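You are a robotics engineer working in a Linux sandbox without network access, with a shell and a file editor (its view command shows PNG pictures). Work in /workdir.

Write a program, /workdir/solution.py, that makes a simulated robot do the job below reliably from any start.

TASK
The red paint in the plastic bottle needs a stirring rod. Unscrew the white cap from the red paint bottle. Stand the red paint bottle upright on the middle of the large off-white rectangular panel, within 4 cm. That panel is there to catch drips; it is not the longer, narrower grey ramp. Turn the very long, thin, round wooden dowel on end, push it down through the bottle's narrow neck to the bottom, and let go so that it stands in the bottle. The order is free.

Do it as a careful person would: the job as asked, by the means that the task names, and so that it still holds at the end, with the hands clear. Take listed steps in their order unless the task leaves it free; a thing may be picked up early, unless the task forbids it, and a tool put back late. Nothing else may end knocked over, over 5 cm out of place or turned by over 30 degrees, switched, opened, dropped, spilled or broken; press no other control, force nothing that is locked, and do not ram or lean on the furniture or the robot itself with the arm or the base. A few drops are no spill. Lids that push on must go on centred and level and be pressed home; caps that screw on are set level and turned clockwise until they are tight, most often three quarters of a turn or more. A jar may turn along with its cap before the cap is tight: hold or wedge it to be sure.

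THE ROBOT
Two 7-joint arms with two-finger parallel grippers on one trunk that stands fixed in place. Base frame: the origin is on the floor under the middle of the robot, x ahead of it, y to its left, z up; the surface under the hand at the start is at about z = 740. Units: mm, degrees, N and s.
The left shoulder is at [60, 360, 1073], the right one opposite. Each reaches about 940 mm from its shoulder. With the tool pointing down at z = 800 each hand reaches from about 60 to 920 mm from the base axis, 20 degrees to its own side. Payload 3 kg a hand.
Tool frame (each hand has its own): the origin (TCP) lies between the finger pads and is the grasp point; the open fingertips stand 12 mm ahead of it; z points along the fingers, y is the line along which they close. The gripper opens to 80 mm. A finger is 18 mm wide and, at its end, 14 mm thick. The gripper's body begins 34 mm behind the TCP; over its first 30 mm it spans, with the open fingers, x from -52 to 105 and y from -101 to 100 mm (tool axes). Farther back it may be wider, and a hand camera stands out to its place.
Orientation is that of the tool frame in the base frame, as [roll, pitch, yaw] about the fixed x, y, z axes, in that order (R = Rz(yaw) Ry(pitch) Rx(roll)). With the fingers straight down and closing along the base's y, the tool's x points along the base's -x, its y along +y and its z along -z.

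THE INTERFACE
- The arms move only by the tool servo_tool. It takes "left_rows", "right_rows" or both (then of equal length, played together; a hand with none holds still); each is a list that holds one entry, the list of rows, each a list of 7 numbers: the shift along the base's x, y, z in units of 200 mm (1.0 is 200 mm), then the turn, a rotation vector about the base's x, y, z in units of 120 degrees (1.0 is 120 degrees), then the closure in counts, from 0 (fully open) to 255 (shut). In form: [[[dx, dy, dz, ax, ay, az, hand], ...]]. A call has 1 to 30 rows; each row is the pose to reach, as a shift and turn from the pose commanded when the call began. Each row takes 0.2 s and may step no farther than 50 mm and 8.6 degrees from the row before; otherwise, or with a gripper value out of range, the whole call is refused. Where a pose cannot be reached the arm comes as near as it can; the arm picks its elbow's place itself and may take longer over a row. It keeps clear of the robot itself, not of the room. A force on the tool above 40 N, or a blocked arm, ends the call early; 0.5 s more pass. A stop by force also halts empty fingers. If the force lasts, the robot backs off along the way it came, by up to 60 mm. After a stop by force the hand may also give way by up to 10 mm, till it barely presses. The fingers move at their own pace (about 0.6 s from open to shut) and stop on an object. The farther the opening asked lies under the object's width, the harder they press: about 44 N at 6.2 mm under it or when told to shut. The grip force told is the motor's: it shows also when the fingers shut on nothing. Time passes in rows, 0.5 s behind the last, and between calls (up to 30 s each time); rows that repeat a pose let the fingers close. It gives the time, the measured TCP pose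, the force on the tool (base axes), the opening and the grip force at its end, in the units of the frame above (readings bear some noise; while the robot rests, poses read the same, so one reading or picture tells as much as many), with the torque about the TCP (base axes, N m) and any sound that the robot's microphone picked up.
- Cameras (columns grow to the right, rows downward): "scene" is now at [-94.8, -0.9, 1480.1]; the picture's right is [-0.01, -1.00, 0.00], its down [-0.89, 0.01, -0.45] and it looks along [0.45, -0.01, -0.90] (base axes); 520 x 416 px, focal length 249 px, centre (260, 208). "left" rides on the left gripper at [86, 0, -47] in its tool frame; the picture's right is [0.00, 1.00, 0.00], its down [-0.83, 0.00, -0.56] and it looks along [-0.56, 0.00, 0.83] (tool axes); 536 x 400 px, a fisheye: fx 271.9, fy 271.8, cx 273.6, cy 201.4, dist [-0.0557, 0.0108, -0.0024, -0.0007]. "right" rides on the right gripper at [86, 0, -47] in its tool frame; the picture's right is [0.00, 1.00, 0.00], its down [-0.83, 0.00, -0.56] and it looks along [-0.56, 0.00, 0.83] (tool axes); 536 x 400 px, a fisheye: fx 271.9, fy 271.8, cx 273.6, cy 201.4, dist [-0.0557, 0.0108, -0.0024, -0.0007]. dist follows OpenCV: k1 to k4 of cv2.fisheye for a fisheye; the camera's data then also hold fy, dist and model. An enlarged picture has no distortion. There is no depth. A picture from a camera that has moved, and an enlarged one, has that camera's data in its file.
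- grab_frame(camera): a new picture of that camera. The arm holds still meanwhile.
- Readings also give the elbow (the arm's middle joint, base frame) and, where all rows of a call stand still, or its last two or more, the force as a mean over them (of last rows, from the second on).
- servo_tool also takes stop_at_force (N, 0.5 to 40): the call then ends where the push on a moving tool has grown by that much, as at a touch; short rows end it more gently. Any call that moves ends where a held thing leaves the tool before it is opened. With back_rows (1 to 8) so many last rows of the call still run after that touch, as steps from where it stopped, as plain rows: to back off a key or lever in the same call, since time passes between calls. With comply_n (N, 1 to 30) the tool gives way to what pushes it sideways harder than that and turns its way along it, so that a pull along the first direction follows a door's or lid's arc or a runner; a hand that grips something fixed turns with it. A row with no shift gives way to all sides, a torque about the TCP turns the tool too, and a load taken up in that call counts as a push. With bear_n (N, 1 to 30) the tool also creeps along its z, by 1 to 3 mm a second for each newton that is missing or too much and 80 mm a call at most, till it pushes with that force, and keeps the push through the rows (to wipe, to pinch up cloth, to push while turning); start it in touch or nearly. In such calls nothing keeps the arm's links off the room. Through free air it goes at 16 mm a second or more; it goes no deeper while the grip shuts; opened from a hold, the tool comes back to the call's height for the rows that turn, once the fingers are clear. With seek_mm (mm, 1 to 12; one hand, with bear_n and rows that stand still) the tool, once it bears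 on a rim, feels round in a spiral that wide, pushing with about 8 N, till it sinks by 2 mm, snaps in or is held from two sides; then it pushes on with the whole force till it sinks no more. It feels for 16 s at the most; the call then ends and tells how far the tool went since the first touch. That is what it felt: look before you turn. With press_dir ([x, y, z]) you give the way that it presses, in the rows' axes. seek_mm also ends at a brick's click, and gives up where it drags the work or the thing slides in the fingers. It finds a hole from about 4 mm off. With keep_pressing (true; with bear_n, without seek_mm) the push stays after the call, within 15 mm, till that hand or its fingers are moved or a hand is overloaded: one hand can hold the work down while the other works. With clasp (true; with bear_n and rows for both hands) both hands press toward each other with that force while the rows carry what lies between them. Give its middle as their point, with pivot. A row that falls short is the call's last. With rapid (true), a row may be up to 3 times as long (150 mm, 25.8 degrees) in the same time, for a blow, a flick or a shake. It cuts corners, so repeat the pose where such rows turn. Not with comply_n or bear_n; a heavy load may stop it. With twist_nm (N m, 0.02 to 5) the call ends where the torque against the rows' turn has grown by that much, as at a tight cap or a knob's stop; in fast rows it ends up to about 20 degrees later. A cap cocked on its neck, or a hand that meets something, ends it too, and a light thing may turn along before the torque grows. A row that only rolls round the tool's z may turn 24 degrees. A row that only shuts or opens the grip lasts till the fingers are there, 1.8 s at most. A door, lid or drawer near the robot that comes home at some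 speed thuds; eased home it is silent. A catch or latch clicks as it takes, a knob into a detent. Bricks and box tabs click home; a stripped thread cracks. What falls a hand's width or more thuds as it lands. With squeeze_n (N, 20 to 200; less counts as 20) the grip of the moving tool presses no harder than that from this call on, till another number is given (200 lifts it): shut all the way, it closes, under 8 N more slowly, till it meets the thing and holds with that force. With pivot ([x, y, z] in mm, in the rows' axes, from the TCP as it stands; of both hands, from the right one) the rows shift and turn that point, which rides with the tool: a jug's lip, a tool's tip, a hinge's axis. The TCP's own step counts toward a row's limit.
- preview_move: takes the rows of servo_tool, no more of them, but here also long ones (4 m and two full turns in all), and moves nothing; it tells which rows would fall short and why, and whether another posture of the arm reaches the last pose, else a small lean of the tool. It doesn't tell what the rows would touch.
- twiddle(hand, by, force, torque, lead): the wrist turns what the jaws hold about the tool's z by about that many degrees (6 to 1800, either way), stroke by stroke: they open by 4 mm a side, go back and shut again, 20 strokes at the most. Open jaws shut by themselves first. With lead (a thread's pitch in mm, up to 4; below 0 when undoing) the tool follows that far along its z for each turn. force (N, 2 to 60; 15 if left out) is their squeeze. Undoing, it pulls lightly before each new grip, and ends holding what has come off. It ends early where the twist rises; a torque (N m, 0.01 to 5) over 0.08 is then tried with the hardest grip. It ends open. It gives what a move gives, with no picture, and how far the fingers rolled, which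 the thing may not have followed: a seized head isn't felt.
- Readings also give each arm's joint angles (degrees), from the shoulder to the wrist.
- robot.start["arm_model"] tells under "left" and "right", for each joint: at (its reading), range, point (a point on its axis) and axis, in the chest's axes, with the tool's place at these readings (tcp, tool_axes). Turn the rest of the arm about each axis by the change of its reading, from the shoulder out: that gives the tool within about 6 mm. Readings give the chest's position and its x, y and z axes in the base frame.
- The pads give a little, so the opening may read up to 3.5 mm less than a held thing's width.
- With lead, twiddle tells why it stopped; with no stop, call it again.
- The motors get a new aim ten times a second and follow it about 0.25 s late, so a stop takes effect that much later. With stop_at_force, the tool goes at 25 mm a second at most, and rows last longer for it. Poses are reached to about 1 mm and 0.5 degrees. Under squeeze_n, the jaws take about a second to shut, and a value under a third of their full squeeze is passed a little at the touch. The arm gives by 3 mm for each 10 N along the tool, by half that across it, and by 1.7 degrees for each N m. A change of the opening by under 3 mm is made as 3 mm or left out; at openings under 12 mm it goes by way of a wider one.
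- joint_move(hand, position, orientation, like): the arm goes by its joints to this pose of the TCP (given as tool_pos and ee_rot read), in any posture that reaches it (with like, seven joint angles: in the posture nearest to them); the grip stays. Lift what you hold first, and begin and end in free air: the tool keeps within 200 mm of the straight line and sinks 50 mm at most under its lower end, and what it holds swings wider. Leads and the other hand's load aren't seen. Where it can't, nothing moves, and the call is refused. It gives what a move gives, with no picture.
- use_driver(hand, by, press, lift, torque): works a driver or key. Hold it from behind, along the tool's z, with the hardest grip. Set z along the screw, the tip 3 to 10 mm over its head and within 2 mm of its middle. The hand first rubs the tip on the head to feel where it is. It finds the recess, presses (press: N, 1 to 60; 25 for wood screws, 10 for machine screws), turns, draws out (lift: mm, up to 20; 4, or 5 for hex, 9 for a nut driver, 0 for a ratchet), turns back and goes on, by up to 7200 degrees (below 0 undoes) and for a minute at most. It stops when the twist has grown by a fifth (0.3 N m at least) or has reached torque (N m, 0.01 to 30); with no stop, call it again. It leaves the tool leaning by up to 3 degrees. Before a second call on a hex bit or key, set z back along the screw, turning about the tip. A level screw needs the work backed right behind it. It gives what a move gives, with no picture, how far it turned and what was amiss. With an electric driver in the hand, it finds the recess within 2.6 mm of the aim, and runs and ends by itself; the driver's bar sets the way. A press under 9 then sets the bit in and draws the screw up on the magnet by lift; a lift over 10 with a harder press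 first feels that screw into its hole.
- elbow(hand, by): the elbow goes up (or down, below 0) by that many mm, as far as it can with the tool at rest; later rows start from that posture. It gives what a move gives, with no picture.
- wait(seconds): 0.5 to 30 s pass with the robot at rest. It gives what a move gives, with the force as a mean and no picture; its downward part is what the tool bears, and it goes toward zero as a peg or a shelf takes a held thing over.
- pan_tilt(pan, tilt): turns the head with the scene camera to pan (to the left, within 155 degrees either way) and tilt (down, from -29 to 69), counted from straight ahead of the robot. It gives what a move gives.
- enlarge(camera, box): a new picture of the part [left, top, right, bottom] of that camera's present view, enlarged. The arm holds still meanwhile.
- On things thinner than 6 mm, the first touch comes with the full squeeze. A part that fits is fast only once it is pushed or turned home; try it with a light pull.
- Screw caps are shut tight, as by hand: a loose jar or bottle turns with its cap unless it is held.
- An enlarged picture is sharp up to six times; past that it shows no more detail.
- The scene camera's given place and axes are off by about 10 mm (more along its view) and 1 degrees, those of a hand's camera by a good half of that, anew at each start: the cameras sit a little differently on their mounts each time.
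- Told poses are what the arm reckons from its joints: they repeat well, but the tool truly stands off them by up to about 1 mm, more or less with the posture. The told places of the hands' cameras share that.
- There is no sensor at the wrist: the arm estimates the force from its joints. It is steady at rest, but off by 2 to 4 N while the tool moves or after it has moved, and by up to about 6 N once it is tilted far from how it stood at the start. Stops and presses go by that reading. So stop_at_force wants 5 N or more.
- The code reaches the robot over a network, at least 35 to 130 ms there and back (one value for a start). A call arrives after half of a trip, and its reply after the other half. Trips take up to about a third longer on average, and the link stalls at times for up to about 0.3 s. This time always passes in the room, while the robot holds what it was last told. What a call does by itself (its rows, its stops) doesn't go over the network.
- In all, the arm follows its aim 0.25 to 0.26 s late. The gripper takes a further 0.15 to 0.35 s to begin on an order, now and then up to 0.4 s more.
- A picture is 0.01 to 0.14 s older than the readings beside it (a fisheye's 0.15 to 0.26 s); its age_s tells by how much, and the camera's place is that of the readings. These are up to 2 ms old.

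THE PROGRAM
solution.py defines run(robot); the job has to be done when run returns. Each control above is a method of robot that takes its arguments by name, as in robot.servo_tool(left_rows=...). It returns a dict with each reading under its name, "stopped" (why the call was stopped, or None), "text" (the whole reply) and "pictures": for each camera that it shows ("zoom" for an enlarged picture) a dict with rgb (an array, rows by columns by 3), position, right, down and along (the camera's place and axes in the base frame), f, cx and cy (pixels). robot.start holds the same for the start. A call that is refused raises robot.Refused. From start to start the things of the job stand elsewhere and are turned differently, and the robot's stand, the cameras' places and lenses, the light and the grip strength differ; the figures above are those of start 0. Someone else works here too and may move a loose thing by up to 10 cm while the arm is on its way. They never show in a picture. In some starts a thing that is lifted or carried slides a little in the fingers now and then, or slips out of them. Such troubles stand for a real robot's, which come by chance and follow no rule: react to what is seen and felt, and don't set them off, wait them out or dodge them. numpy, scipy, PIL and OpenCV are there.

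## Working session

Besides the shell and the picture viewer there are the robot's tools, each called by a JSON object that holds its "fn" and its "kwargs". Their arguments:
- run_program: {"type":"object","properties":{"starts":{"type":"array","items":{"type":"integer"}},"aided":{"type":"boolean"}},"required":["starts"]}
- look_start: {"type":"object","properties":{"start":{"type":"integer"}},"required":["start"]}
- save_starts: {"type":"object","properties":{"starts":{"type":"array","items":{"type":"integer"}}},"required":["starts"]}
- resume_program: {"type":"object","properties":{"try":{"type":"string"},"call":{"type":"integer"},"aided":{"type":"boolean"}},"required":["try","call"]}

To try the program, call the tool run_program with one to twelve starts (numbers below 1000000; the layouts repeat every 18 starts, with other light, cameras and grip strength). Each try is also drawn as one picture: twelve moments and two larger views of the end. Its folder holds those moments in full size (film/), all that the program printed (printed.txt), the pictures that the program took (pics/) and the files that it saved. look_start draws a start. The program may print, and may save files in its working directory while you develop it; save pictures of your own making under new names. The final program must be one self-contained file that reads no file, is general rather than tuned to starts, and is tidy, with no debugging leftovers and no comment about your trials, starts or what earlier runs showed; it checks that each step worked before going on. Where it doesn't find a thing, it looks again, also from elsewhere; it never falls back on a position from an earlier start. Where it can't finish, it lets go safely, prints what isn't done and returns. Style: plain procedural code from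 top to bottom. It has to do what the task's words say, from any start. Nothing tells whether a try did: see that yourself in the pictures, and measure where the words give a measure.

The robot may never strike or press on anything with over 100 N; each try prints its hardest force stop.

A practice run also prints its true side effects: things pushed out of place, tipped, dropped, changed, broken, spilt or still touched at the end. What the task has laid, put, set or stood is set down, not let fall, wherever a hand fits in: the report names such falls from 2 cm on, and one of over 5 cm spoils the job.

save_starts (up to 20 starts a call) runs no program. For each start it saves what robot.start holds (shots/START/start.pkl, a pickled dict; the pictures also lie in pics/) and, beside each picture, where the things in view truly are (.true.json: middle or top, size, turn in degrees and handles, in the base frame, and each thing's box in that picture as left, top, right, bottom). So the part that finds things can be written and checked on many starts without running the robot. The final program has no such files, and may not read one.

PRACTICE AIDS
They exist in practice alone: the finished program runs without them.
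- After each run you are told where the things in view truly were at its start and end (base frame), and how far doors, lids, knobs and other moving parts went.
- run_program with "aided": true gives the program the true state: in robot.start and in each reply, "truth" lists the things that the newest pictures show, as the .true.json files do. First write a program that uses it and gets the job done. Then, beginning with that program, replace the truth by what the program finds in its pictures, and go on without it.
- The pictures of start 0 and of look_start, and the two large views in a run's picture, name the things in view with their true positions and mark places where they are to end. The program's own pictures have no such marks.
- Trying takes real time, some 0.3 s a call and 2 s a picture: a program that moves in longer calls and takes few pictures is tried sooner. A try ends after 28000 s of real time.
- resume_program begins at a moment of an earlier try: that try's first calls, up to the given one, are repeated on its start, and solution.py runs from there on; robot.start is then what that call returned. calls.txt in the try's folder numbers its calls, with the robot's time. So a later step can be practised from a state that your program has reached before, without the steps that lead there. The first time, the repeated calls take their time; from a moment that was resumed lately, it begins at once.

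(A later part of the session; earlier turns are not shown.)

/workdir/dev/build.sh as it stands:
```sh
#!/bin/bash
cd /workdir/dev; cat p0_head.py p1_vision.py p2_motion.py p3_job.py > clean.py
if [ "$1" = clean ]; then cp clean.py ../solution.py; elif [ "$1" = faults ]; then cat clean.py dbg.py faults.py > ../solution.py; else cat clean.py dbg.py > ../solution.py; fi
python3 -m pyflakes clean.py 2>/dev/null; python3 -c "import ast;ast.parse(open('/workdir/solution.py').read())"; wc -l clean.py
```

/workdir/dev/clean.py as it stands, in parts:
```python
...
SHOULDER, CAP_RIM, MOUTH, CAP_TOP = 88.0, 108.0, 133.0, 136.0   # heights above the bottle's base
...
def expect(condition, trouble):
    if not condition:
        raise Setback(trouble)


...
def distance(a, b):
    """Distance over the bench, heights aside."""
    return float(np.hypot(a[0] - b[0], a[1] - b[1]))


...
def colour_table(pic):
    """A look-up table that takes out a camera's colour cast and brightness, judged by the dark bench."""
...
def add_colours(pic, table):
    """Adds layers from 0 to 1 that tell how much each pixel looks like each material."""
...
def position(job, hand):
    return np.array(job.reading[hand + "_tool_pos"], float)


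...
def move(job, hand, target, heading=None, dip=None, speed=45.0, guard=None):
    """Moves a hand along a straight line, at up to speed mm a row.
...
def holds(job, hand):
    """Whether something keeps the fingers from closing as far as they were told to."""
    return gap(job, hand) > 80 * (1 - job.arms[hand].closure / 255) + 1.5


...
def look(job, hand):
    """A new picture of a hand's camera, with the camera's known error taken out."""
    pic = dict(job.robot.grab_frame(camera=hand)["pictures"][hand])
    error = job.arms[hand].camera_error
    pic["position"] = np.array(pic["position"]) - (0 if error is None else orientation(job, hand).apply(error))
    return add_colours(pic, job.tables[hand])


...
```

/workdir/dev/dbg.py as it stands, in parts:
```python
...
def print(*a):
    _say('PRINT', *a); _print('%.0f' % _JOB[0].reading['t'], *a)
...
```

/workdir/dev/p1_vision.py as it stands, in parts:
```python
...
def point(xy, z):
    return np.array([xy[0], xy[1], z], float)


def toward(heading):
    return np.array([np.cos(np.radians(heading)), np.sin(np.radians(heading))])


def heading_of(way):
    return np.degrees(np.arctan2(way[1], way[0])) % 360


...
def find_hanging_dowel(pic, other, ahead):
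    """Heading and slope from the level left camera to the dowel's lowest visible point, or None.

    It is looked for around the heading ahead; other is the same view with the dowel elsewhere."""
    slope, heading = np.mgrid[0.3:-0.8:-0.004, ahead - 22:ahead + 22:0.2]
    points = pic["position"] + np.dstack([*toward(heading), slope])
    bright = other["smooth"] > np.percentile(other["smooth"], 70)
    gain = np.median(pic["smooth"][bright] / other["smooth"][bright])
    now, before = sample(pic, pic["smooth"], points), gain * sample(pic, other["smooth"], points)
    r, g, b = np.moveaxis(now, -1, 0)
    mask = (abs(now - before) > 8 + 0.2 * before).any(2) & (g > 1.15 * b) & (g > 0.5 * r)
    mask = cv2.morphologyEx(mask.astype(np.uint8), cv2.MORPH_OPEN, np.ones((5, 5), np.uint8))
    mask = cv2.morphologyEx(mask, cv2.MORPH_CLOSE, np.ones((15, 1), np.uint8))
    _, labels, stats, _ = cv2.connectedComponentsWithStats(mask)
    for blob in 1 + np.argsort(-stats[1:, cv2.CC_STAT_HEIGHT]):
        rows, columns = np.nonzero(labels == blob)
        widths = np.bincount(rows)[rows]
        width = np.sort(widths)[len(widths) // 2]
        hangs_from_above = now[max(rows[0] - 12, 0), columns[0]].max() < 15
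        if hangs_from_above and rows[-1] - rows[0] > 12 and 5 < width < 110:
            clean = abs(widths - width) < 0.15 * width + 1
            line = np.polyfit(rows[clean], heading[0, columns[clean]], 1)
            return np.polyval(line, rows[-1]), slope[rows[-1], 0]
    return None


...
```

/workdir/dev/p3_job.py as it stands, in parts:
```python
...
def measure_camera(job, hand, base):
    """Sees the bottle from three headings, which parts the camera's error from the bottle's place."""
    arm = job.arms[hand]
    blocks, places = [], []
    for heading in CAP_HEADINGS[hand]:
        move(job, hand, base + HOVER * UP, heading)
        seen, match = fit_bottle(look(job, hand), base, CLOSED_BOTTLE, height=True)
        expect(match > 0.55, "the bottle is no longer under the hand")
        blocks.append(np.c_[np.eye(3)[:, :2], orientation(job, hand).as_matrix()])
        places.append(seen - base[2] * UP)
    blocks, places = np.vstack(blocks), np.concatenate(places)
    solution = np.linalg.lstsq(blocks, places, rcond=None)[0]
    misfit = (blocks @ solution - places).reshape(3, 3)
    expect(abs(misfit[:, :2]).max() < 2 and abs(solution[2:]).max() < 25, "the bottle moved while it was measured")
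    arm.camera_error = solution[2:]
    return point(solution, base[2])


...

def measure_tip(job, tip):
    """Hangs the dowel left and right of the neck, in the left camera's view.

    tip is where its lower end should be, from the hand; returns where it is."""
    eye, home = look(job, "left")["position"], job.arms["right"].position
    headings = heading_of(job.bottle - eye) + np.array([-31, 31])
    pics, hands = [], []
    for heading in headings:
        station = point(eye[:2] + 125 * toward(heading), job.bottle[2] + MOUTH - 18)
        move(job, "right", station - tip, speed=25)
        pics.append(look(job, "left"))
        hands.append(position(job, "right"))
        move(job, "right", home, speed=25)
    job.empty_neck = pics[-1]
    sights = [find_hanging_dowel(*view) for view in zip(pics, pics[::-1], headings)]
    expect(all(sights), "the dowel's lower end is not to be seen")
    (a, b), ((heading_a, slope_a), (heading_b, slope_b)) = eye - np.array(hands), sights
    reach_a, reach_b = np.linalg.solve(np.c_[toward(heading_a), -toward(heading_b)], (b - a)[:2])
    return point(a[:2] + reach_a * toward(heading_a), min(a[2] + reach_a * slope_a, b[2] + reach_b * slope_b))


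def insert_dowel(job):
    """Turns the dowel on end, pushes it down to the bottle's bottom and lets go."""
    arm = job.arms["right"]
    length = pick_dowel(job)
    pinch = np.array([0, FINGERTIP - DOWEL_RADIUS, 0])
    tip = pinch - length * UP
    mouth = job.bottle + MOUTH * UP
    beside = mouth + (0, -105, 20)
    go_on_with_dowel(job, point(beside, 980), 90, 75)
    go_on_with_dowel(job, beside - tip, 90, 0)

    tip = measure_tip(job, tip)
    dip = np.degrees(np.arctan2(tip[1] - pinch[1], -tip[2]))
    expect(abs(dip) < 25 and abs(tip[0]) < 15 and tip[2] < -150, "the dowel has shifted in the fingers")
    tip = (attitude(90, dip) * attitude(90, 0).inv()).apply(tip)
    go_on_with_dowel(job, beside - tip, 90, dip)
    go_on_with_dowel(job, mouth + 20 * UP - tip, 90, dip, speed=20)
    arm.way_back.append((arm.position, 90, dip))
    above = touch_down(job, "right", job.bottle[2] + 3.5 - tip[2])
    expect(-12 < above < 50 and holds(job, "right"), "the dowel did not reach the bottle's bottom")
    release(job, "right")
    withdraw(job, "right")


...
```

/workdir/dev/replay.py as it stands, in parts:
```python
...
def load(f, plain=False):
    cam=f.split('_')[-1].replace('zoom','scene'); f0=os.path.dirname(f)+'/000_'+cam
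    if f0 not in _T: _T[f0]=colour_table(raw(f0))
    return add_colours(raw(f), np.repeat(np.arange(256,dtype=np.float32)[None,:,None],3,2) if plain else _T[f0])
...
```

```bash
cd /workdir && python3 - <<'EOF'
import re
p='dev/p1_vision.py'; s=open(p).read()
s=s.replace("hangs_from_above = now[max(rows[0] - 12, 0), columns[0]].max() < 15","hangs_from_above = rows[0] < 12 or now[rows[0] - 12, columns[0]].max() < 15")
open(p,'w').write(s)
p='dev/p3_job.py'; s=open(p).read()
old=s[s.index("def measure_tip"):s.index("def insert_dowel")]
new='''def measure_tip(job, tip):
    """Hangs the dowel left and right of the neck, in the left camera's view; if it does not show, at other places.

    tip is where its lower end should be, from the hand; returns where it is."""
    eye, home = look(job, "left")["position"], job.arms["right"].position
    for sides in ([-31, 31], [-26, 37], [-37, 26]):
        headings, pics, hands = heading_of(job.bottle - eye) + np.array(sides), [], []
        for heading in headings:
            station = point(eye[:2] + 125 * toward(heading), job.bottle[2] + MOUTH - 18)
            move(job, "right", station - tip, speed=25)
            pics.append(look(job, "left"))
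            hands.append(position(job, "right"))
            move(job, "right", home, speed=25)
        sights = [find_hanging_dowel(*view) for view in zip(pics, pics[::-1], headings)]
        if all(sights) or not holds(job, "right"):
            break
    job.empty_neck = pics[-1]
    expect(all(sights), "the dowel's lower end is not to be seen")
    (a, b), ((heading_a, slope_a), (heading_b, slope_b)) = eye - np.array(hands), sights
    reach_a, reach_b = np.linalg.solve(np.c_[toward(heading_a), -toward(heading_b)], (b - a)[:2])
    return point(a[:2] + reach_a * toward(heading_a), min(a[2] + reach_a * slope_a, b[2] + reach_b * slope_b))


'''
open(p,'w').write(s.replace(old,new))
EOF
dev/build.sh clean; cat dev/dbg.py; python3 - <<'EOF'
from PIL import Image
im=Image.new('RGB',(536*2,400))
im.paste(Image.open('/workdir/shots/10000/pics/000_left.png'),(0,0)); im.paste(Image.open('/workdir/shots/10001/pics/000_right.png'),(536,0)); im.save('/tmp/a.png')
EOF
```

```text
1070 clean.py


# ======== development logging (not part of the program) ========
import pickle as _pk, traceback as _tb, time as _time, inspect as _ins
np.set_printoptions(precision=1, suppress=True, linewidth=200)
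_LOG = []; _TXT = []; _JOB = []
def _f(v):
    if isinstance(v, (tuple, list)): return '(' + ', '.join(_f(x) for x in v) + ')'
    if isinstance(v, (float, np.floating)): return '%.2f' % v
    if isinstance(v, dict): return '{}'
    if isinstance(v, SimpleNamespace): return ''
    if isinstance(v, np.ndarray) and v.size > 8: return '[..]'
    return str(v)
def _say(*a): _TXT.append('%6.1f ' % (_JOB[0].reading['t'] if _JOB else 0) + ' '.join(map(str, a)))
def _wrap(name, args=True):
    fn = globals()[name]
    def w(*a, **k):
        try: r = fn(*a, **k)
        except Exception as e:
            _say(name, 'RAISED', e); raise
        _say(name, _f([x for x in a if not (name=='fit_bottle' and isinstance(x,list))]) if args else '', '->', _f(r), '<', _ins.stack()[1].function); return r
    globals()[name] = w
for _n in 'pinch_dowel fit_bottle find_panel find_dowel find_hanging_dowel choose_place touch_down measure_camera choose_dowel_grip see_dowel measure_tip see_panel_from_head neck_shows dowel_stands cap_stands'.split(): _wrap(_n, _n in ('fit_bottle', 'touch_down', 'measure_tip', 'see_dowel'))
_start_job = start_job
def start_job(robot):
    job = _start_job(robot); _JOB[:] = [job]; return job
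_add = add_colours
def add_colours(pic, table):
    job = _JOB[0]; st = _ins.stack()
    _LOG.append(dict(tag=st[2].function + '<' + st[3].function, cam='', pic=dict(pic), st={k: v for k, v in job.reading.items() if k not in ('pictures', 'arm_model')}, bottle=job.bottle, truth=_R[0].truth))
    _say('PIC', len(_LOG) - 1, _LOG[-1]['tag'], _R[0].brief())
    return _add(pic, table)
class _Spy:
    def __init__(s, robot): s.r = robot; s.start = robot.start; s.Refused = robot.Refused; s.truth = None
    def brief(s):
        return ' '.join('%s%s t%s' % (t['name'].split()[-1], t['centre'], t.get('tilt')) for t in s.truth or [] if t['name'] in ('red paint bottle', 'lid', 'wooden dowel', 'spare floor panel'))
    def __getattr__(s, n):
        def call(**k):
            r = getattr(s.r, n)(**k); s.truth = r.get('truth')
            if n == 'servo_tool':
                h = 'left' if 'left_rows' in k else 'right'
                extra = [l for l in r['text'].split('\n') if 'reach' in l]
                _TXT.append('%6.1f   %s %s F%s gap %s G%s q %s %s %s' % (r['t'], h[0], r[h + '_tool_pos'], r[h + '_ft_force'], r[h + '_finger_gap'], r[h + '_grasp_force'], ' '.join('%d' % v for v in r[h + '_joint angles']), (r['stopped'] or '')[:110], extra or ''))
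                snd = [l for l in r['text'].split('\n') if 'sound' in l or 'heard' in l]
                if snd: _TXT.append('   SOUND %s' % snd)
            return r
        return call
_R = []
_run = run
_print = print
def print(*a):
    _say('PRINT', *a); _print('%.0f' % _JOB[0].reading['t'], *a)
def run(robot):
    _R[:] = [_Spy(robot)]
    try: _run(_R[0])
    except Exception: _TXT.append(_tb.format_exc()); raise
    finally:
        _say('errors', [_f(a.camera_error) for a in _JOB[0].arms.values()])
        _pk.dump(_LOG, open('log.pkl', 'wb')); open('trace.txt', 'w').write('\n'.join(_TXT) + '\n')
```

View /tmp/a.png

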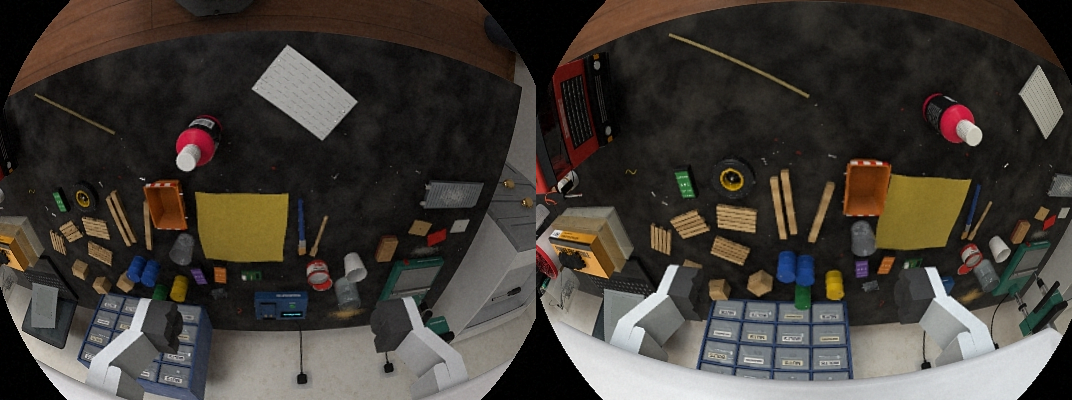

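```bash
cd /workdir && cat > dev/rank.py <<'EOF'
import cv2,glob,numpy as np
ref=cv2.imread('shots/10000/pics/000_left.png').astype(np.float32)
polys=[np.array([(141,299),(176,303),(180,325),(168,351),(150,375),(128,385),(88,383),(128,332)]),np.array([(372,313),(385,299),(413,298),(424,325),(460,352),(464,378),(415,385),(400,355),(380,340)])]
T=[]
for p in polys:
    m=np.zeros(ref.shape[:2],np.uint8); cv2.fillPoly(m,[p.astype(np.int32)],1); m[360:]=0
    x,y,w,h=cv2.boundingRect(m); T.append((ref[y:y+h,x:x+w].mean(2),m[y:y+h,x:x+w].astype(np.float32),x,y))
res={}
for d in sorted(glob.glob('shots/*')):
    for cam in ('left','right'):
        im=cv2.imread(d+'/pics/000_%s.png'%cam).astype(np.float32).mean(2); o=[]
        im=cv2.copyMakeBorder(im,0,40,0,0,cv2.BORDER_REPLICATE)
        for t,m,x,y in T:
            sub=im[y-75:y+t.shape[0]+45,x-70:x+t.shape[1]+70]
            s=np.nan_to_num(cv2.matchTemplate(sub,t,cv2.TM_CCOEFF_NORMED,mask=m),nan=0,posinf=0,neginf=0)
            j,i=np.unravel_index(s.argmax(),s.shape); o+=[i-70,j-75,s.max()]
        res[d[6:],cam]=((o[0]+o[3])/2,(o[1]+o[4])/2,o[3]-o[0],min(o[2],o[5]))
for cam in ('left','right'):
    k=[n for n,c in res if c==cam]; a=np.array([res[n,cam] for n in k]); print(cam,a.mean(0).round(1),a.std(0).round(1),a[:,3].min().round(2))
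    for j,nm in enumerate(('u','v','sep')):
        o=np.argsort(a[:,j]); print(' ',nm,'lo',[(k[i],*a[i].round(1).tolist()) for i in o[:3]]); print(' ',nm,'hi',[(k[i],*a[i].round(1).tolist()) for i in o[::-1][:3]])
EOF
python3 dev/rank.py
```

```text
left [ -3.5 -14.4   9.7   1. ] [ 8.4 11.  18.2  0. ] 0.87
  u lo [('10141', -26.0, -9.5, 50.0, 0.9), ('10124', -22.0, 5.0, 36.0, 1.0), ('10069', -22.0, -18.5, -12.0, 0.9)]
  u hi [('10158', 21.5, -19.0, 15.0, 0.9), ('10016', 19.5, -19.0, 39.0, 0.9), ('10108', 14.5, -31.5, -19.0, 0.9)]
  v lo [('10096', -7.0, -41.5, -18.0, 0.9), ('10054', -2.0, -40.0, -8.0, 0.9), ('10044', 1.0, -35.0, -16.0, 0.9)]
  v hi [('10011', -2.5, 16.0, 51.0, 0.9), ('10147', 7.5, 10.0, 21.0, 1.0), ('10131', -3.5, 9.0, 19.0, 1.0)]
  sep lo [('10144', -15.5, -11.5, -27.0, 0.9), ('10085', -7.5, -16.5, -25.0, 1.0), ('10072', 9.5, -19.5, -25.0, 1.0)]
  sep hi [('10011', -2.5, 16.0, 51.0, 0.9), ('10141', -26.0, -9.5, 50.0, 0.9), ('10062', -1.0, -17.0, 50.0, 1.0)]
right [ -3.4 -14.7   9.8   0.9] [ 8.7 10.9 17.   0. ] 0.89
  u lo [('9', -25.5, -7.5, 33.0, 0.9), ('17', -24.0, -14.0, 12.0, 0.9), ('10141', -23.5, -24.0, 3.0, 0.9)]
  u hi [('10121', 29.0, -6.5, 16.0, 0.9), ('10108', 24.0, -16.5, 10.0, 1.0), ('10015', 16.0, -10.5, 16.0, 1.0)]
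  v lo [('10040', 6.5, -38.0, 5.0, 0.9), ('10112', 2.5, -37.0, -19.0, 0.9), ('6', -9.0, -34.5, -2.0, 0.9)]
  v hi [('10107', -2.5, 23.5, 67.0, 0.9), ('10012', -3.5, 19.0, 13.0, 1.0), ('10022', 1.0, 13.0, 38.0, 1.0)]
  sep lo [('10018', -8.0, -19.0, -24.0, 0.9), ('10030', 5.0, -19.5, -24.0, 0.9), ('10028', -5.5, -20.0, -23.0, 0.9)]
  sep hi [('10110', 14.5, -6.5, 73.0, 0.9), ('10107', -2.5, 23.5, 67.0, 0.9), ('10156', -3.5, -11.0, 53.0, 1.0)]
```

```bash
cd /workdir && dev/build.sh
```

```text
1070 clean.py
```

{"fn": "run_program", "kwargs": {"starts": [707,10141,10158,10016,10096,10054,10011,10144,10121,10040,10107,10110]}}

```text
start 707: the program ran to its end; ended at 242 s after 149 calls; force stops 0; side effects: none; picture: runs/053_start707/film.png
truly, at the start (base frame, mm): red paint bottle middle [412.0, 50.0, 806.0], turned 3.0 degrees; spare floor panel middle [476.0, 311.0, 744.0], turned 21.0 degrees; wooden dowel middle [450.0, -222.0, 742.0], turned -30.0 degrees; lid middle [412.0, 50.0, 862.0], turned 3.0 degrees; spare wheel middle [670.0, -245.0, 751.0], turned -90.0 degrees; far cab door middle [549.0, -545.0, 899.0], turned to 0.0 degrees (shut 0.0, open 80.0); model timber middle [735.0, -138.0, 747.0], turned -85.0 degrees; green battery middle [680.0, -350.0, 750.0], turned -86.0 degrees; model timber middle [750.0, -160.0, 747.0], turned -86.0 degrees; model skip middle [680.0, 5.0, 763.0], turned 0.0 degrees; model pallet middle [775.0, -255.0, 745.0], turned -99.0 degrees
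truly, at the end (base frame, mm): red paint bottle middle [481.0, 313.0, 814.0], turned 3.0 degrees; spare floor panel middle [476.0, 311.0, 744.0], turned 21.0 degrees; wooden dowel middle [481.0, 319.0, 892.0], turned 179.0 degrees; lid middle [475.0, -10.0, 754.0], turned -112.0 degrees; model skip middle [680.0, 5.0, 763.0], turned 0.0 degrees; model timber middle [760.0, -75.0, 747.0], turned -104.0 degrees; model timber middle [735.0, -138.0, 747.0], turned -85.0 degrees; cup of nuts middle [805.0, 15.0, 770.0], turned -90.0 degrees
truly, parts that move: far cab door turns from 0 (shut) to 80 (open) degrees: 0 at the start, 0 to 0 on the way, 0 at the end; near cab door turns from 0 (shut) to 80 (open) degrees: 0 at the start, 0 to 0 on the way, 0 at the end; truck front wheels turns from 0 (shut) to 360 (open) degrees: -0 at the start, -0 to -0 on the way, -0 at the end
242 The open bottle stands on the panel with the dowel in it.

start 10141: the program ran to its end; ended at 255 s after 159 calls; force stops 0; side effects: none; picture: runs/053_start10141/film.png
truly, at the start (base frame, mm): red paint bottle middle [454.0, 20.0, 806.0], turned -114.0 degrees; spare floor panel middle [496.0, 521.0, 744.0], turned -42.0 degrees; wooden dowel middle [500.0, -172.0, 742.0], turned -30.0 degrees; lid middle [454.0, 20.0, 862.0], turned -114.0 degrees
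truly, at the end (base frame, mm): red paint bottle middle [483.0, 512.0, 814.0], turned -113.0 degrees; spare floor panel middle [496.0, 521.0, 744.0], turned -42.0 degrees; wooden dowel middle [482.0, 505.0, 892.0], turned 178.0 degrees; lid middle [465.0, -72.0, 754.0], turned 131.0 degrees; model skip middle [730.0, 55.0, 763.0], turned 0.0 degrees; spare wheel middle [720.0, -195.0, 751.0], turned -90.0 degrees
truly, parts that move: near cab door turns from 0 (shut) to 80 (open) degrees: 0 at the start, 0 to 0 on the way, 0 at the end; truck front wheels turns from 0 (shut) to 360 (open) degrees: -0 at the start, -0 to -0 on the way, -0 at the end; far cab door turns from 0 (shut) to 80 (open) degrees: 0 at the start, 0 to 0 on the way, 0 at the end
255 The open bottle stands on the panel with the dowel in it.

start 10158: the program ran to its end; ended at 260 s after 165 calls; force stops 0; side effects: none; picture: runs/053_start10158/film.png
truly, at the start (base frame, mm): red paint bottle middle [568.0, 34.0, 806.0], turned -50.0 degrees; spare floor panel middle [455.0, 440.0, 744.0], turned 146.0 degrees; wooden dowel middle [450.0, -272.0, 742.0], turned -30.0 degrees; lid middle [568.0, 34.0, 862.0], turned -50.0 degrees; paint brush middle [764.0, 241.0, 745.0], turned 5.0 degrees; paint stirrer middle [791.0, 284.0, 744.0], turned -10.0 degrees; spare wheel middle [670.0, -295.0, 751.0], turned -90.0 degrees; model timber middle [735.0, -188.0, 747.0], turned -85.0 degrees; model timber middle [750.0, -210.0, 747.0], turned -86.0 degrees; yellow duster middle [773.0, 106.0, 740.0], its own corners [[673.0, 210.0, 741.0], [667.0, 12.0, 741.0], [866.0, 6.0, 742.0], [872.0, 203.0, 741.0]], 100% lying open; mixing cup middle [870.0, 380.0, 770.0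], turned -90.0 degrees; model skip middle [680.0, -45.0, 763.0], turned 0.0 degrees; model timber middle [760.0, -125.0, 747.0], turned -104.0 degrees; model pallet middle [775.0, -305.0, 745.0], turned -99.0 degrees; paint pot middle [895.0, 290.0, 763.0], turned -90.0 degrees; green battery middle [680.0, -400.0, 750.0], turned -86.0 degrees
truly, at the end (base frame, mm): red paint bottle middle [449.0, 450.0, 814.0], turned -44.0 degrees; spare floor panel middle [455.0, 440.0, 744.0], turned 146.0 degrees; wooden dowel middle [454.0, 454.0, 892.0], turned -175.0 degrees; lid middle [459.0, -68.0, 754.0], turned -162.0 degrees; model skip middle [680.0, -45.0, 763.0], turned 0.0 degrees; model timber middle [735.0, -188.0, 747.0], turned -85.0 degrees; model timber middle [760.0, -125.0, 747.0], turned -104.0 degrees
truly, parts that move: near cab door turns from 0 (shut) to 80 (open) degrees: 0 at the start, 0 to 0 on the way, 0 at the end; far cab door turns from 0 (shut) to 80 (open) degrees: 0 at the start, 0 to 0 on the way, 0 at the end; truck front wheels turns from 0 (shut) to 360 (open) degrees: -0 at the start, -0 to -0 on the way, -0 at the end; drill switch turns from 0 (shut) to 24 (open) degrees: -0 at the start, -0 to -0 on the way, -0 at the end
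260 The open bottle stands on the panel with the dowel in it.

start 10016: the program ran to its end; ended at 250 s after 157 calls; force stops 0; side effects: none; picture: runs/053_start10016/film.png
truly, at the start (base frame, mm): red paint bottle middle [564.0, -103.0, 806.0], turned 85.0 degrees; spare floor panel middle [414.0, 382.0, 744.0], turned -178.0 degrees; wooden dowel middle [450.0, -272.0, 742.0], turned -30.0 degrees; lid middle [564.0, -103.0, 862.0], turned 85.0 degrees; spare wheel middle [670.0, -295.0, 751.0], turned -90.0 degrees; far cab door middle [549.0, -595.0, 899.0], turned to 0.0 degrees (shut 0.0, open 80.0); green battery middle [680.0, -400.0, 750.0], turned -86.0 degrees; model timber middle [735.0, -188.0, 747.0], turned -85.0 degrees; model timber middle [750.0, -210.0, 747.0], turned -86.0 degrees; model skip middle [680.0, -45.0, 763.0], turned 0.0 degrees; model pallet middle [775.0, -305.0, 745.0], turned -99.0 degrees; near cab door middle [375.0, -595.0, 899.0], turned to 0.0 degrees (shut 0.0, open 80.0); model timber middle [760.0, -125.0, 747.0], turned -104.0 degrees; paint brush middle [764.0, 241.0, 745.0], turned 5.0 degrees
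truly, at the end (base frame, mm): red paint bottle middle [408.0, 385.0, 814.0], turned 84.0 degrees; spare floor panel middle [414.0, 382.0, 744.0], turned -178.0 degrees; wooden dowel middle [402.0, 385.0, 892.0], turned 179.0 degrees; lid middle [458.0, -70.0, 754.0], turned -32.0 degrees; model skip middle [680.0, -45.0, 763.0], turned 0.0 degrees; model timber middle [735.0, -188.0, 747.0], turned -85.0 degrees; model timber middle [760.0, -125.0, 747.0], turned -104.0 degrees
truly, parts that move: far cab door turns from 0 (shut) to 80 (open) degrees: 0 at the start, 0 to 0 on the way, 0 at the end; near cab door turns from 0 (shut) to 80 (open) degrees: 0 at the start, 0 to 0 on the way, 0 at the end; truck front wheels turns from 0 (shut) to 360 (open) degrees: -0 at the start, -0 to -0 on the way, -0 at the end
250 The open bottle stands on the panel with the dowel in it.

start 10096: the program ran to its end; ended at 245 s after 150 calls; force stops 0; side effects: none; picture: runs/053_start10096/film.png
truly, at the start (base frame, mm): red paint bottle middle [441.0, 38.0, 806.0], turned 60.0 degrees; spare floor panel middle [475.0, 386.0, 744.0], turned -82.0 degrees; wooden dowel middle [450.0, -222.0, 742.0], turned -30.0 degrees; lid middle [441.0, 38.0, 862.0], turned 60.0 degrees; model skip middle [680.0, 5.0, 763.0], turned 0.0 degrees
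truly, at the end (base frame, mm): red paint bottle middle [465.0, 388.0, 814.0], turned 59.0 degrees; spare floor panel middle [475.0, 386.0, 744.0], turned -82.0 degrees; wooden dowel middle [465.0, 395.0, 892.0], turned -178.0 degrees; lid middle [459.0, -71.0, 754.0], turned -57.0 degrees; model skip middle [680.0, 5.0, 763.0], turned 0.0 degrees; spare wheel middle [670.0, -245.0, 751.0], turned -90.0 degrees; model timber middle [735.0, -138.0, 747.0], turned -85.0 degrees; model timber middle [760.0, -75.0, 747.0], turned -104.0 degrees; model timber middle [750.0, -160.0, 747.0], turned -86.0 degrees
truly, parts that move: near cab door turns from 0 (shut) to 80 (open) degrees: 0 at the start, 0 to 0 on the way, 0 at the end; far cab door turns from 0 (shut) to 80 (open) degrees: 0 at the start, 0 to 0 on the way, 0 at the end; truck front wheels turns from 0 (shut) to 360 (open) degrees: -0 at the start, -0 to -0 on the way, -0 at the end
244 The open bottle stands on the panel with the dowel in it.

start 10054: the program ran to its end; ended at 248 s after 154 calls; force stops 0; side effects: none; picture: runs/053_start10054/film.png
truly, at the start (base frame, mm): red paint bottle middle [534.0, 103.0, 806.0], turned 145.0 degrees; spare floor panel middle [465.0, 285.0, 744.0], turned -127.0 degrees; wooden dowel middle [450.0, -222.0, 742.0], turned -30.0 degrees; lid middle [534.0, 103.0, 862.0], turned 145.0 degrees; model skip middle [680.0, 5.0, 763.0], turned 0.0 degrees; spare wheel middle [670.0, -245.0, 751.0], turned -90.0 degrees; model timber middle [735.0, -138.0, 747.0], turned -85.0 degrees; model timber middle [760.0, -75.0, 747.0], turned -104.0 degrees; model timber middle [750.0, -160.0, 747.0], turned -86.0 degrees; cup of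 nuts middle [805.0, 15.0, 770.0], turned -90.0 degrees; paint brush middle [764.0, 291.0, 745.0], turned 5.0 degrees
truly, at the end (base frame, mm): red paint bottle middle [456.0, 287.0, 814.0], turned 145.0 degrees; spare floor panel middle [465.0, 285.0, 744.0], turned -127.0 degrees; wooden dowel middle [455.0, 293.0, 892.0], turned -179.0 degrees; lid middle [455.0, -65.0, 754.0], turned 28.0 degrees; model skip middle [680.0, 5.0, 763.0], turned 0.0 degrees; spare wheel middle [670.0, -245.0, 751.0], turned -90.0 degrees; model timber middle [735.0, -138.0, 747.0], turned -85.0 degrees; model timber middle [760.0, -75.0, 747.0], turned -104.0 degrees; model timber middle [750.0, -160.0, 747.0], turned -86.0 degrees
truly, parts that move: near cab door turns from 0 (shut) to 80 (open) degrees: 0 at the start, 0 to 0 on the way, 0 at the end; far cab door turns from 0 (shut) to 80 (open) degrees: 0 at the start, 0 to 0 on the way, 0 at the end; truck front wheels turns from 0 (shut) to 360 (open) degrees: -0 at the start, -0 to -0 on the way, -0 at the end
248 The open bottle stands on the panel with the dowel in it.

start 10011: the program ran to its end; ended at 247 s after 156 calls; force stops 0; side effects: none; picture: runs/053_start10011/film.png
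truly, at the start (base frame, mm): red paint bottle middle [401.0, 151.0, 806.0], turned 122.0 degrees; spare floor panel middle [465.0, 431.0, 744.0], turned -24.0 degrees; wooden dowel middle [450.0, -172.0, 742.0], turned -30.0 degrees; lid middle [401.0, 151.0, 862.0], turned 121.0 degrees; model skip middle [680.0, 55.0, 763.0], turned 0.0 degrees
truly, at the end (base frame, mm): red paint bottle middle [456.0, 432.0, 814.0], turned 121.0 degrees; spare floor panel middle [465.0, 431.0, 744.0], turned -24.0 degrees; wooden dowel middle [450.0, 432.0, 892.0], turned 180.0 degrees; lid middle [435.0, -66.0, 754.0], turned 7.0 degrees; model skip middle [680.0, 55.0, 763.0], turned 0.0 degrees; spare wheel middle [670.0, -195.0, 751.0], turned -90.0 degrees; model timber middle [735.0, -88.0, 747.0], turned -85.0 degrees; model timber middle [750.0, -110.0, 747.0], turned -86.0 degrees; model timber middle [760.0, -25.0, 747.0], turned -104.0 degrees
truly, parts that move: near cab door turns from 0 (shut) to 80 (open) degrees: 0 at the start, 0 to 0 on the way, 0 at the end; far cab door turns from 0 (shut) to 80 (open) degrees: 0 at the start, 0 to 0 on the way, 0 at the end; truck front wheels turns from 0 (shut) to 360 (open) degrees: -0 at the start, -0 to -0 on the way, -0 at the end
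247 The open bottle stands on the panel with the dowel in it.

start 10144: the program ran to its end; ended at 241 s after 154 calls; force stops 0; side effects: none; picture: runs/053_start10144/film.png
truly, at the start (base frame, mm): red paint bottle middle [534.0, 103.0, 806.0], turned 145.0 degrees; spare floor panel middle [465.0, 285.0, 744.0], turned -127.0 degrees; wooden dowel middle [450.0, -222.0, 742.0], turned -30.0 degrees; spare wheel middle [670.0, -245.0, 751.0], turned -90.0 degrees; lid middle [534.0, 103.0, 862.0], turned 145.0 degrees; model timber middle [735.0, -138.0, 747.0], turned -85.0 degrees; model timber middle [750.0, -160.0, 747.0], turned -86.0 degrees; green battery middle [680.0, -350.0, 750.0], turned -86.0 degrees; far cab door middle [549.0, -545.0, 899.0], turned to 0.0 degrees (shut 0.0, open 80.0); model pallet middle [775.0, -255.0, 745.0], turned -99.0 degrees; model skip middle [680.0, 5.0, 763.0], turned 0.0 degrees; model timber middle [760.0, -75.0, 747.0], turned -104.0 degrees; model pallet middle [795.0, -375.0, 745.0], turned -69.0 degrees; near cab door middle [375.0, -545.0, 899.0], turned to 0.0 degrees (shut 0.0, open 80.0); blue model drum middle [895.0, -150.0, 771.0], turned -90.0 degrees; cup of nuts middle [805.0, 15.0, 770.0], turned -90.0 degrees
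truly, at the end (base frame, mm): red paint bottle middle [476.0, 282.0, 814.0], turned 145.0 degrees; spare floor panel middle [465.0, 285.0, 744.0], turned -127.0 degrees; wooden dowel middle [478.0, 289.0, 892.0], turned 174.0 degrees; lid middle [460.0, -71.0, 754.0], turned 31.0 degrees; model skip middle [680.0, 5.0, 763.0], turned 0.0 degrees; spare wheel middle [670.0, -245.0, 751.0], turned -90.0 degrees; model timber middle [735.0, -138.0, 747.0], turned -85.0 degrees; model timber middle [760.0, -75.0, 747.0], turned -104.0 degrees; model timber middle [750.0, -160.0, 747.0], turned -86.0 degrees
truly, parts that move: far cab door turns from 0 (shut) to 80 (open) degrees: 0 at the start, 0 to 0 on the way, 0 at the end; near cab door turns from 0 (shut) to 80 (open) degrees: 0 at the start, 0 to 0 on the way, 0 at the end; truck front wheels turns from 0 (shut) to 360 (open) degrees: -0 at the start, -0 to -0 on the way, -0 at the end
240 The open bottle stands on the panel with the dowel in it.

start 10121: the program ran to its end; ended at 250 s after 150 calls; force stops 0; side effects: none; picture: runs/053_start10121/film.png
truly, at the start (base frame, mm): red paint bottle middle [412.0, 50.0, 806.0], turned 3.0 degrees; spare floor panel middle [476.0, 311.0, 744.0], turned 21.0 degrees; wooden dowel middle [450.0, -222.0, 742.0], turned -30.0 degrees; lid middle [412.0, 50.0, 862.0], turned 3.0 degrees; model skip middle [680.0, 5.0, 763.0], turned 0.0 degrees; spare wheel middle [670.0, -245.0, 751.0], turned -90.0 degrees; model timber middle [735.0, -138.0, 747.0], turned -85.0 degrees; model timber middle [750.0, -160.0, 747.0], turned -86.0 degrees; model timber middle [760.0, -75.0, 747.0], turned -104.0 degrees; paint brush middle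 [764.0, 291.0, 745.0], turned 5.0 degrees; paint stirrer middle [791.0, 334.0, 744.0], turned -10.0 degrees; model pallet middle [775.0, -255.0, 745.0], turned -99.0 degrees; cup of nuts middle [805.0, 15.0, 770.0], turned -90.0 degrees; green battery middle [680.0, -350.0, 750.0], turned -86.0 degrees; mixing cup middle [870.0, 430.0, 770.0], turned -90.0 degrees
truly, at the end (base frame, mm): red paint bottle middle [480.0, 312.0, 814.0], turned 3.0 degrees; spare floor panel middle [476.0, 311.0, 744.0], turned 21.0 degrees; wooden dowel middle [479.0, 306.0, 892.0], turned 179.0 degrees; lid middle [455.0, -71.0, 754.0], turned -112.0 degrees; model skip middle [680.0, 5.0, 763.0], turned 0.0 degrees; spare wheel middle [670.0, -245.0, 751.0], turned -90.0 degrees; model timber middle [735.0, -138.0, 747.0], turned -85.0 degrees; model timber middle [760.0, -75.0, 747.0], turned -104.0 degrees; model timber middle [750.0, -160.0, 747.0], turned -86.0 degrees
truly, parts that move: near cab door turns from 0 (shut) to 80 (open) degrees: 0 at the start, 0 to 0 on the way, 0 at the end; far cab door turns from 0 (shut) to 80 (open) degrees: 0 at the start, 0 to 0 on the way, 0 at the end; truck front wheels turns from 0 (shut) to 360 (open) degrees: -0 at the start, -0 to -0 on the way, -0 at the end
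250 The open bottle stands on the panel with the dowel in it.

start 10040: the program ran to its end; ended at 274 s after 166 calls; force stops 0; side effects: none; picture: runs/053_start10040/film.png
truly, at the start (base frame, mm): red paint bottle middle [540.0, 173.0, 806.0], turned 45.0 degrees; spare floor panel middle [508.0, 571.0, 744.0], turned 123.0 degrees; wooden dowel middle [450.0, -172.0, 742.0], turned -30.0 degrees; lid middle [540.0, 173.0, 862.0], turned 45.0 degrees
truly, at the end (base frame, mm): red paint bottle middle [504.0, 568.0, 814.0], turned 45.0 degrees; spare floor panel middle [508.0, 571.0, 744.0], turned 123.0 degrees; wooden dowel middle [504.0, 575.0, 892.0], turned 180.0 degrees; lid middle [419.0, -70.0, 754.0], turned -71.0 degrees; model skip middle [680.0, 55.0, 763.0], turned 0.0 degrees; spare wheel middle [670.0, -195.0, 751.0], turned -90.0 degrees; model timber middle [735.0, -88.0, 747.0], turned -85.0 degrees; model timber middle [750.0, -110.0, 747.0], turned -86.0 degrees; model timber middle [760.0, -25.0, 747.0], turned -104.0 degrees
truly, parts that move: near cab door turns from 0 (shut) to 80 (open) degrees: 0 at the start, 0 to 0 on the way, 0 at the end; far cab door turns from 0 (shut) to 80 (open) degrees: 0 at the start, 0 to 0 on the way, 0 at the end; truck front wheels turns from 0 (shut) to 360 (open) degrees: -0 at the start, -0 to -0 on the way, -0 at the end; drill switch turns from 0 (shut) to 24 (open) degrees: -0 at the start, -0 to -0 on the way, -0 at the end
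274 The open bottle stands on the panel with the dowel in it.

start 10107: the program ran to its end; ended at 277 s after 167 calls; force stops 0; side effects: none; picture: runs/053_start10107/film.png
truly, at the start (base frame, mm): red paint bottle middle [415.0, 277.0, 806.0], turned -8.0 degrees; spare floor panel middle [456.0, 525.0, 744.0], turned 139.0 degrees; wooden dowel middle [450.0, -222.0, 742.0], turned -30.0 degrees; lid middle [415.0, 277.0, 862.0], turned -8.0 degrees; model skip middle [680.0, 5.0, 763.0], turned 0.0 degrees; model timber middle [760.0, -75.0, 747.0], turned -104.0 degrees; cup of nuts middle [805.0, 15.0, 770.0], turned -90.0 degrees; model timber middle [735.0, -138.0, 747.0], turned -85.0 degrees
truly, at the end (base frame, mm): red paint bottle middle [466.0, 518.0, 814.0], turned -14.0 degrees; spare floor panel middle [456.0, 525.0, 744.0], turned 139.0 degrees; wooden dowel middle [466.0, 525.0, 892.0], turned 179.0 degrees; lid middle [458.0, -70.0, 754.0], turned -123.0 degrees; model skip middle [680.0, 5.0, 763.0], turned 0.0 degrees; spare wheel middle [670.0, -245.0, 751.0], turned -90.0 degrees; model timber middle [735.0, -138.0, 747.0], turned -85.0 degrees; model timber middle [760.0, -75.0, 747.0], turned -104.0 degrees; model timber middle [750.0, -160.0, 747.0], turned -86.0 degrees
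truly, parts that move: near cab door turns from 0 (shut) to 80 (open) degrees: 0 at the start, 0 to 0 on the way, 0 at the end; far cab door turns from 0 (shut) to 80 (open) degrees: 0 at the start, 0 to 0 on the way, 0 at the end; truck front wheels turns from 0 (shut) to 360 (open) degrees: -0 at the start, -0 to -0 on the way, -0 at the end
277 The open bottle stands on the panel with the dowel in it.

start 10110: the program ran to its end; ended at 251 s after 155 calls; force stops 0; side effects: none; picture: runs/053_start10110/film.png
truly, at the start (base frame, mm): red paint bottle middle [547.0, 92.0, 806.0], turned -95.0 degrees; spare floor panel middle [531.0, 474.0, 744.0], turned -3.0 degrees; wooden dowel middle [500.0, -272.0, 742.0], turned -30.0 degrees; lid middle [547.0, 92.0, 862.0], turned -95.0 degrees; model skip middle [730.0, -45.0, 763.0], turned 0.0 degrees
truly, at the end (base frame, mm): red paint bottle middle [523.0, 468.0, 814.0], turned -97.0 degrees; spare floor panel middle [531.0, 474.0, 744.0], turned -3.0 degrees; wooden dowel middle [522.0, 474.0, 892.0], turned -177.0 degrees; lid middle [461.0, -73.0, 754.0], turned 146.0 degrees; model skip middle [730.0, -45.0, 763.0], turned 0.0 degrees
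truly, parts that move: near cab door turns from 0 (shut) to 80 (open) degrees: 0 at the start, 0 to 0 on the way, 0 at the end; far cab door turns from 0 (shut) to 80 (open) degrees: 0 at the start, 0 to 0 on the way, 0 at the end; truck front wheels turns from 0 (shut) to 360 (open) degrees: -0 at the start, -0 to -0 on the way, -0 at the end; drill switch turns from 0 (shut) to 24 (open) degrees: -0 at the start, -0 to -0 on the way, -0 at the end
251 The open bottle stands on the panel with the dowel in it.
```

```bash
cd /workdir && cat > dev/margins.py <<'EOF'
import sys,glob,re,pickle,numpy as np
sys.path.insert(0,'/workdir/dev')
from clean import *
np.set_printoptions(precision=1,suppress=True,linewidth=170)
num=lambda s:np.array([float(x) for x in re.findall(r'-?\d+\.?\d*(?:e-?\d+)?',s)])
for run in sorted(glob.glob('runs/%s_*'%sys.argv[1])):
    L=open(run+'/trace.txt').read().split('\n'); m={}; d={}
    for l in L:
        if 'fit_bottle' in l:
            who=l.split('< ')[-1]; a,b=l.split('->'); a=num(a)[1:4]; b=num(b)
            if who!='find_bottle':
                m[who]=min(m.get(who,9),b[3]); d[who]=max(d.get(who,0),np.linalg.norm(b[:3]-a))
    td=[num(l.split('->')[1])[0] for l in L if 'touch_down' in l]
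    tip=[num(l.split('->')[1]) for l in L if 'measure_tip' in l]
    log=pickle.load(open(run+'/log.pkl','rb')); T={}
    extra=[]
    ref=None
    for e in log:
        cam='left' if e['tag'].split('<')[0] in('dowel_stands','measure_tip') else 'right'
        if e['tag'].startswith(('measure_tip','dowel_stands')):
            import replay
            if cam not in T: T[cam]=colour_table(replay.raw(run+'/pics/000_'+cam))
            p=add_colours(dict(e['pic']),T[cam])
            if e['tag'].startswith('measure_tip'): ref=p
            else:
                eye=p['position']; B=e['bottle']; s=find_hanging_dowel(p,ref,heading_of(B-eye))
                if s: low=eye+distance(eye,B)*point(toward(s[0]),s[1]); extra.append((round(distance(low,B),1),round(float(low[2]-B[2]-MOUTH),1),round(distance(eye,B))))
    print(run[9:],' '.join('%s %.2f/%.1f'%(k[:7],m[k],d[k]) for k in m)); print('     td',np.array(td),'tip',*tip,'stands',extra,[l[14:] for l in L if 'errors' in l][0])
EOF
python3 dev/margins.py 053
```

```text
Traceback (most recent call last):
  File "/workdir/dev/margins.py", line 14, in <module>
    tip=[num(l.split('->')[1]) for l in L if 'measure_tip' in l]
             ~~~~~~~~~~~~~^^^
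IndexError: list index out of range
```

```bash
cd /workdir && sed -i "s/for l in L if 'measure_tip' in l\]/for l in L if ' measure_tip (' in l]/; s/for l in L if 'touch_down' in l\]/for l in L if ' touch_down (' in l]/; s/if 'fit_bottle' in l:/if ' fit_bottle (' in l:/" dev/margins.py && python3 dev/margins.py 053
```

```text
start10011 measure 0.93/12.2 see_bot 0.93/2.1 carry 0.68/1.3 neck_sh 0.81/18.1
     td [ 0.3 -0.5  0.5  0.7 -0.8] tip [   1.4    8.7 -189.8] stands [(5.4, -4.4, 30)] ['[  5.5  -1.  -17.2]', '[-7.9  5.7  4.5]']
start10016 measure 0.95/3.9 see_bot 0.94/1.1 carry 0.88/1.2 neck_sh 0.91/14.8
     td [ 0.9 -0.6  0.9  0.  -0.1] tip [   1.5   14.1 -192.7] stands [(5.6, 0.6, 44)] ['[10.6  9.5 -4.1]', '[ 1.1  0.8 -3.1]']
start10040 measure 0.91/15.8 see_bot 0.89/2.3 carry 0.81/1.2 neck_sh 0.89/4.8
     td [ 0.1 -0.2  0.7  0.6 -0.8] tip [   1.    10.7 -193.2] stands [(1.1, -3.7, 46)] ['[-2.6 -3.8 -1.4]', '[ 6.7  4.9 10.3]']
start10054 measure 0.94/3.3 see_bot 0.94/0.6 carry 0.83/1.4 neck_sh 0.83/14.6
     td [ 1.2 -0.7  1.4  0.6 -1.2] tip [   0.4   25.2 -195.1] stands [(1.1, -1.3, 60)] ['[ 2.2 -0.4 14.4]', '[ 0.3 -1.4 -2.8]']
start10096 measure 0.94/3.1 see_bot 0.92/2.0 carry 0.85/1.6 neck_sh 0.85/18.0
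     td [-0.2 -0.2  0.7  0.6 -2. ] tip [   0.5   12.4 -191.9] stands [(0.1, -1.7, 65)] ['[-2.8 -0.9 17.8]', '[-0.8  0.6  1.7]']
start10107 measure 0.95/22.0 see_bot 0.91/1.7 carry 0.81/2.4 neck_sh 0.85/16.7
     td [-0.5 -0.5  0.8 -0.2 -1.2] tip [  -1.7   14.7 -192.2] stands [(0.0, -2.1, 59)] ['[-10.   -1.8  13.3]', '[  8.2   0.1 -20.8]']
start10110 measure 0.93/28.0 see_bot 0.94/5.3 carry 0.90/1.6 neck_sh 0.91/11.1
     td [ 1.4 -0.1  1.5  0.4 -0.4] tip [   2.    11.1 -192.1] stands [(0.1, -0.6, 41)] ['[ 7.2 -2.2 -8. ]', '[ 15.7   7.4 -13.5]']
start10121 measure 0.94/22.5 see_bot 0.94/1.4 carry 0.86/1.1 neck_sh 0.90/6.2
     td [ 0.5 -0.5  1.6 -0.3 -0.8] tip [   0.6   11.8 -191.9] stands [(0.4, -2.1, 49)] ['[-2.8  5.4  1.2]', '[ 1.3 14.5 -4.5]']
start10141 measure 0.94/17.1 see_bot 0.94/2.0 carry 0.86/1.1 neck_sh 0.92/17.3
     td [ 0.2 -0.9  1.4  2.7 -0.8] tip [   2.1   15.9 -191.6] stands [(1.2, 0.7, 39)] ['[ 10.7  -8.7 -10.4]', '[ 1.6 -9.7  4.6]']
start10144 measure 0.93/7.4 see_bot 0.92/2.8 carry 0.80/1.4 neck_sh 0.87/21.4
     td [-0.5 -0.1  1.2  2.4 -1.5] tip [  -1.    14.  -192.1] stands [(0.8, -5.1, 56)] ['[-16.3  -4.5  13.1]', '[-4.5  4.8  1.8]']
start10158 measure 0.93/19.0 see_bot 0.81/1.0 carry 0.81/17.2 neck_sh 0.91/10.4
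     td [ 0.7  0.1  0.2  1.   0.7 -1.3] tip [   0.    15.2 -194. ] stands [(0.5, -0.8, 48)] ['[2.9 9.9 0.7]', '[-7.2 -1.7 16.3]']
start707 measure 0.93/4.5 see_bot 0.94/2.1 carry 0.90/0.9 neck_sh 0.95/8.5
     td [ 0.6 -0.6  0.8 -0.8 -0.3] tip [  -1.     9.2 -194.8] stands [(0.4, -2.0, 42)] ['[ 1.7  6.2 -5.5]', '[ 2.3 -0.6  0.1]']
```

```bash
cd /workdir && sed -i 's/abs(solution\[2:\]).max() < 25/abs(solution[2:]).max() < 35/' dev/p3_job.py && dev/build.sh && cat >> solution.py <<'EOF'

_fhd = find_hanging_dowel; _cnt = [0]
def find_hanging_dowel(*a):
    _cnt[0] += 1
    r = _fhd(*a)
    return None if _cnt[0] <= (2 if _JOB[0].spot[0] > 470 else 4) else r
EOF
```

```text
1070 clean.py
```

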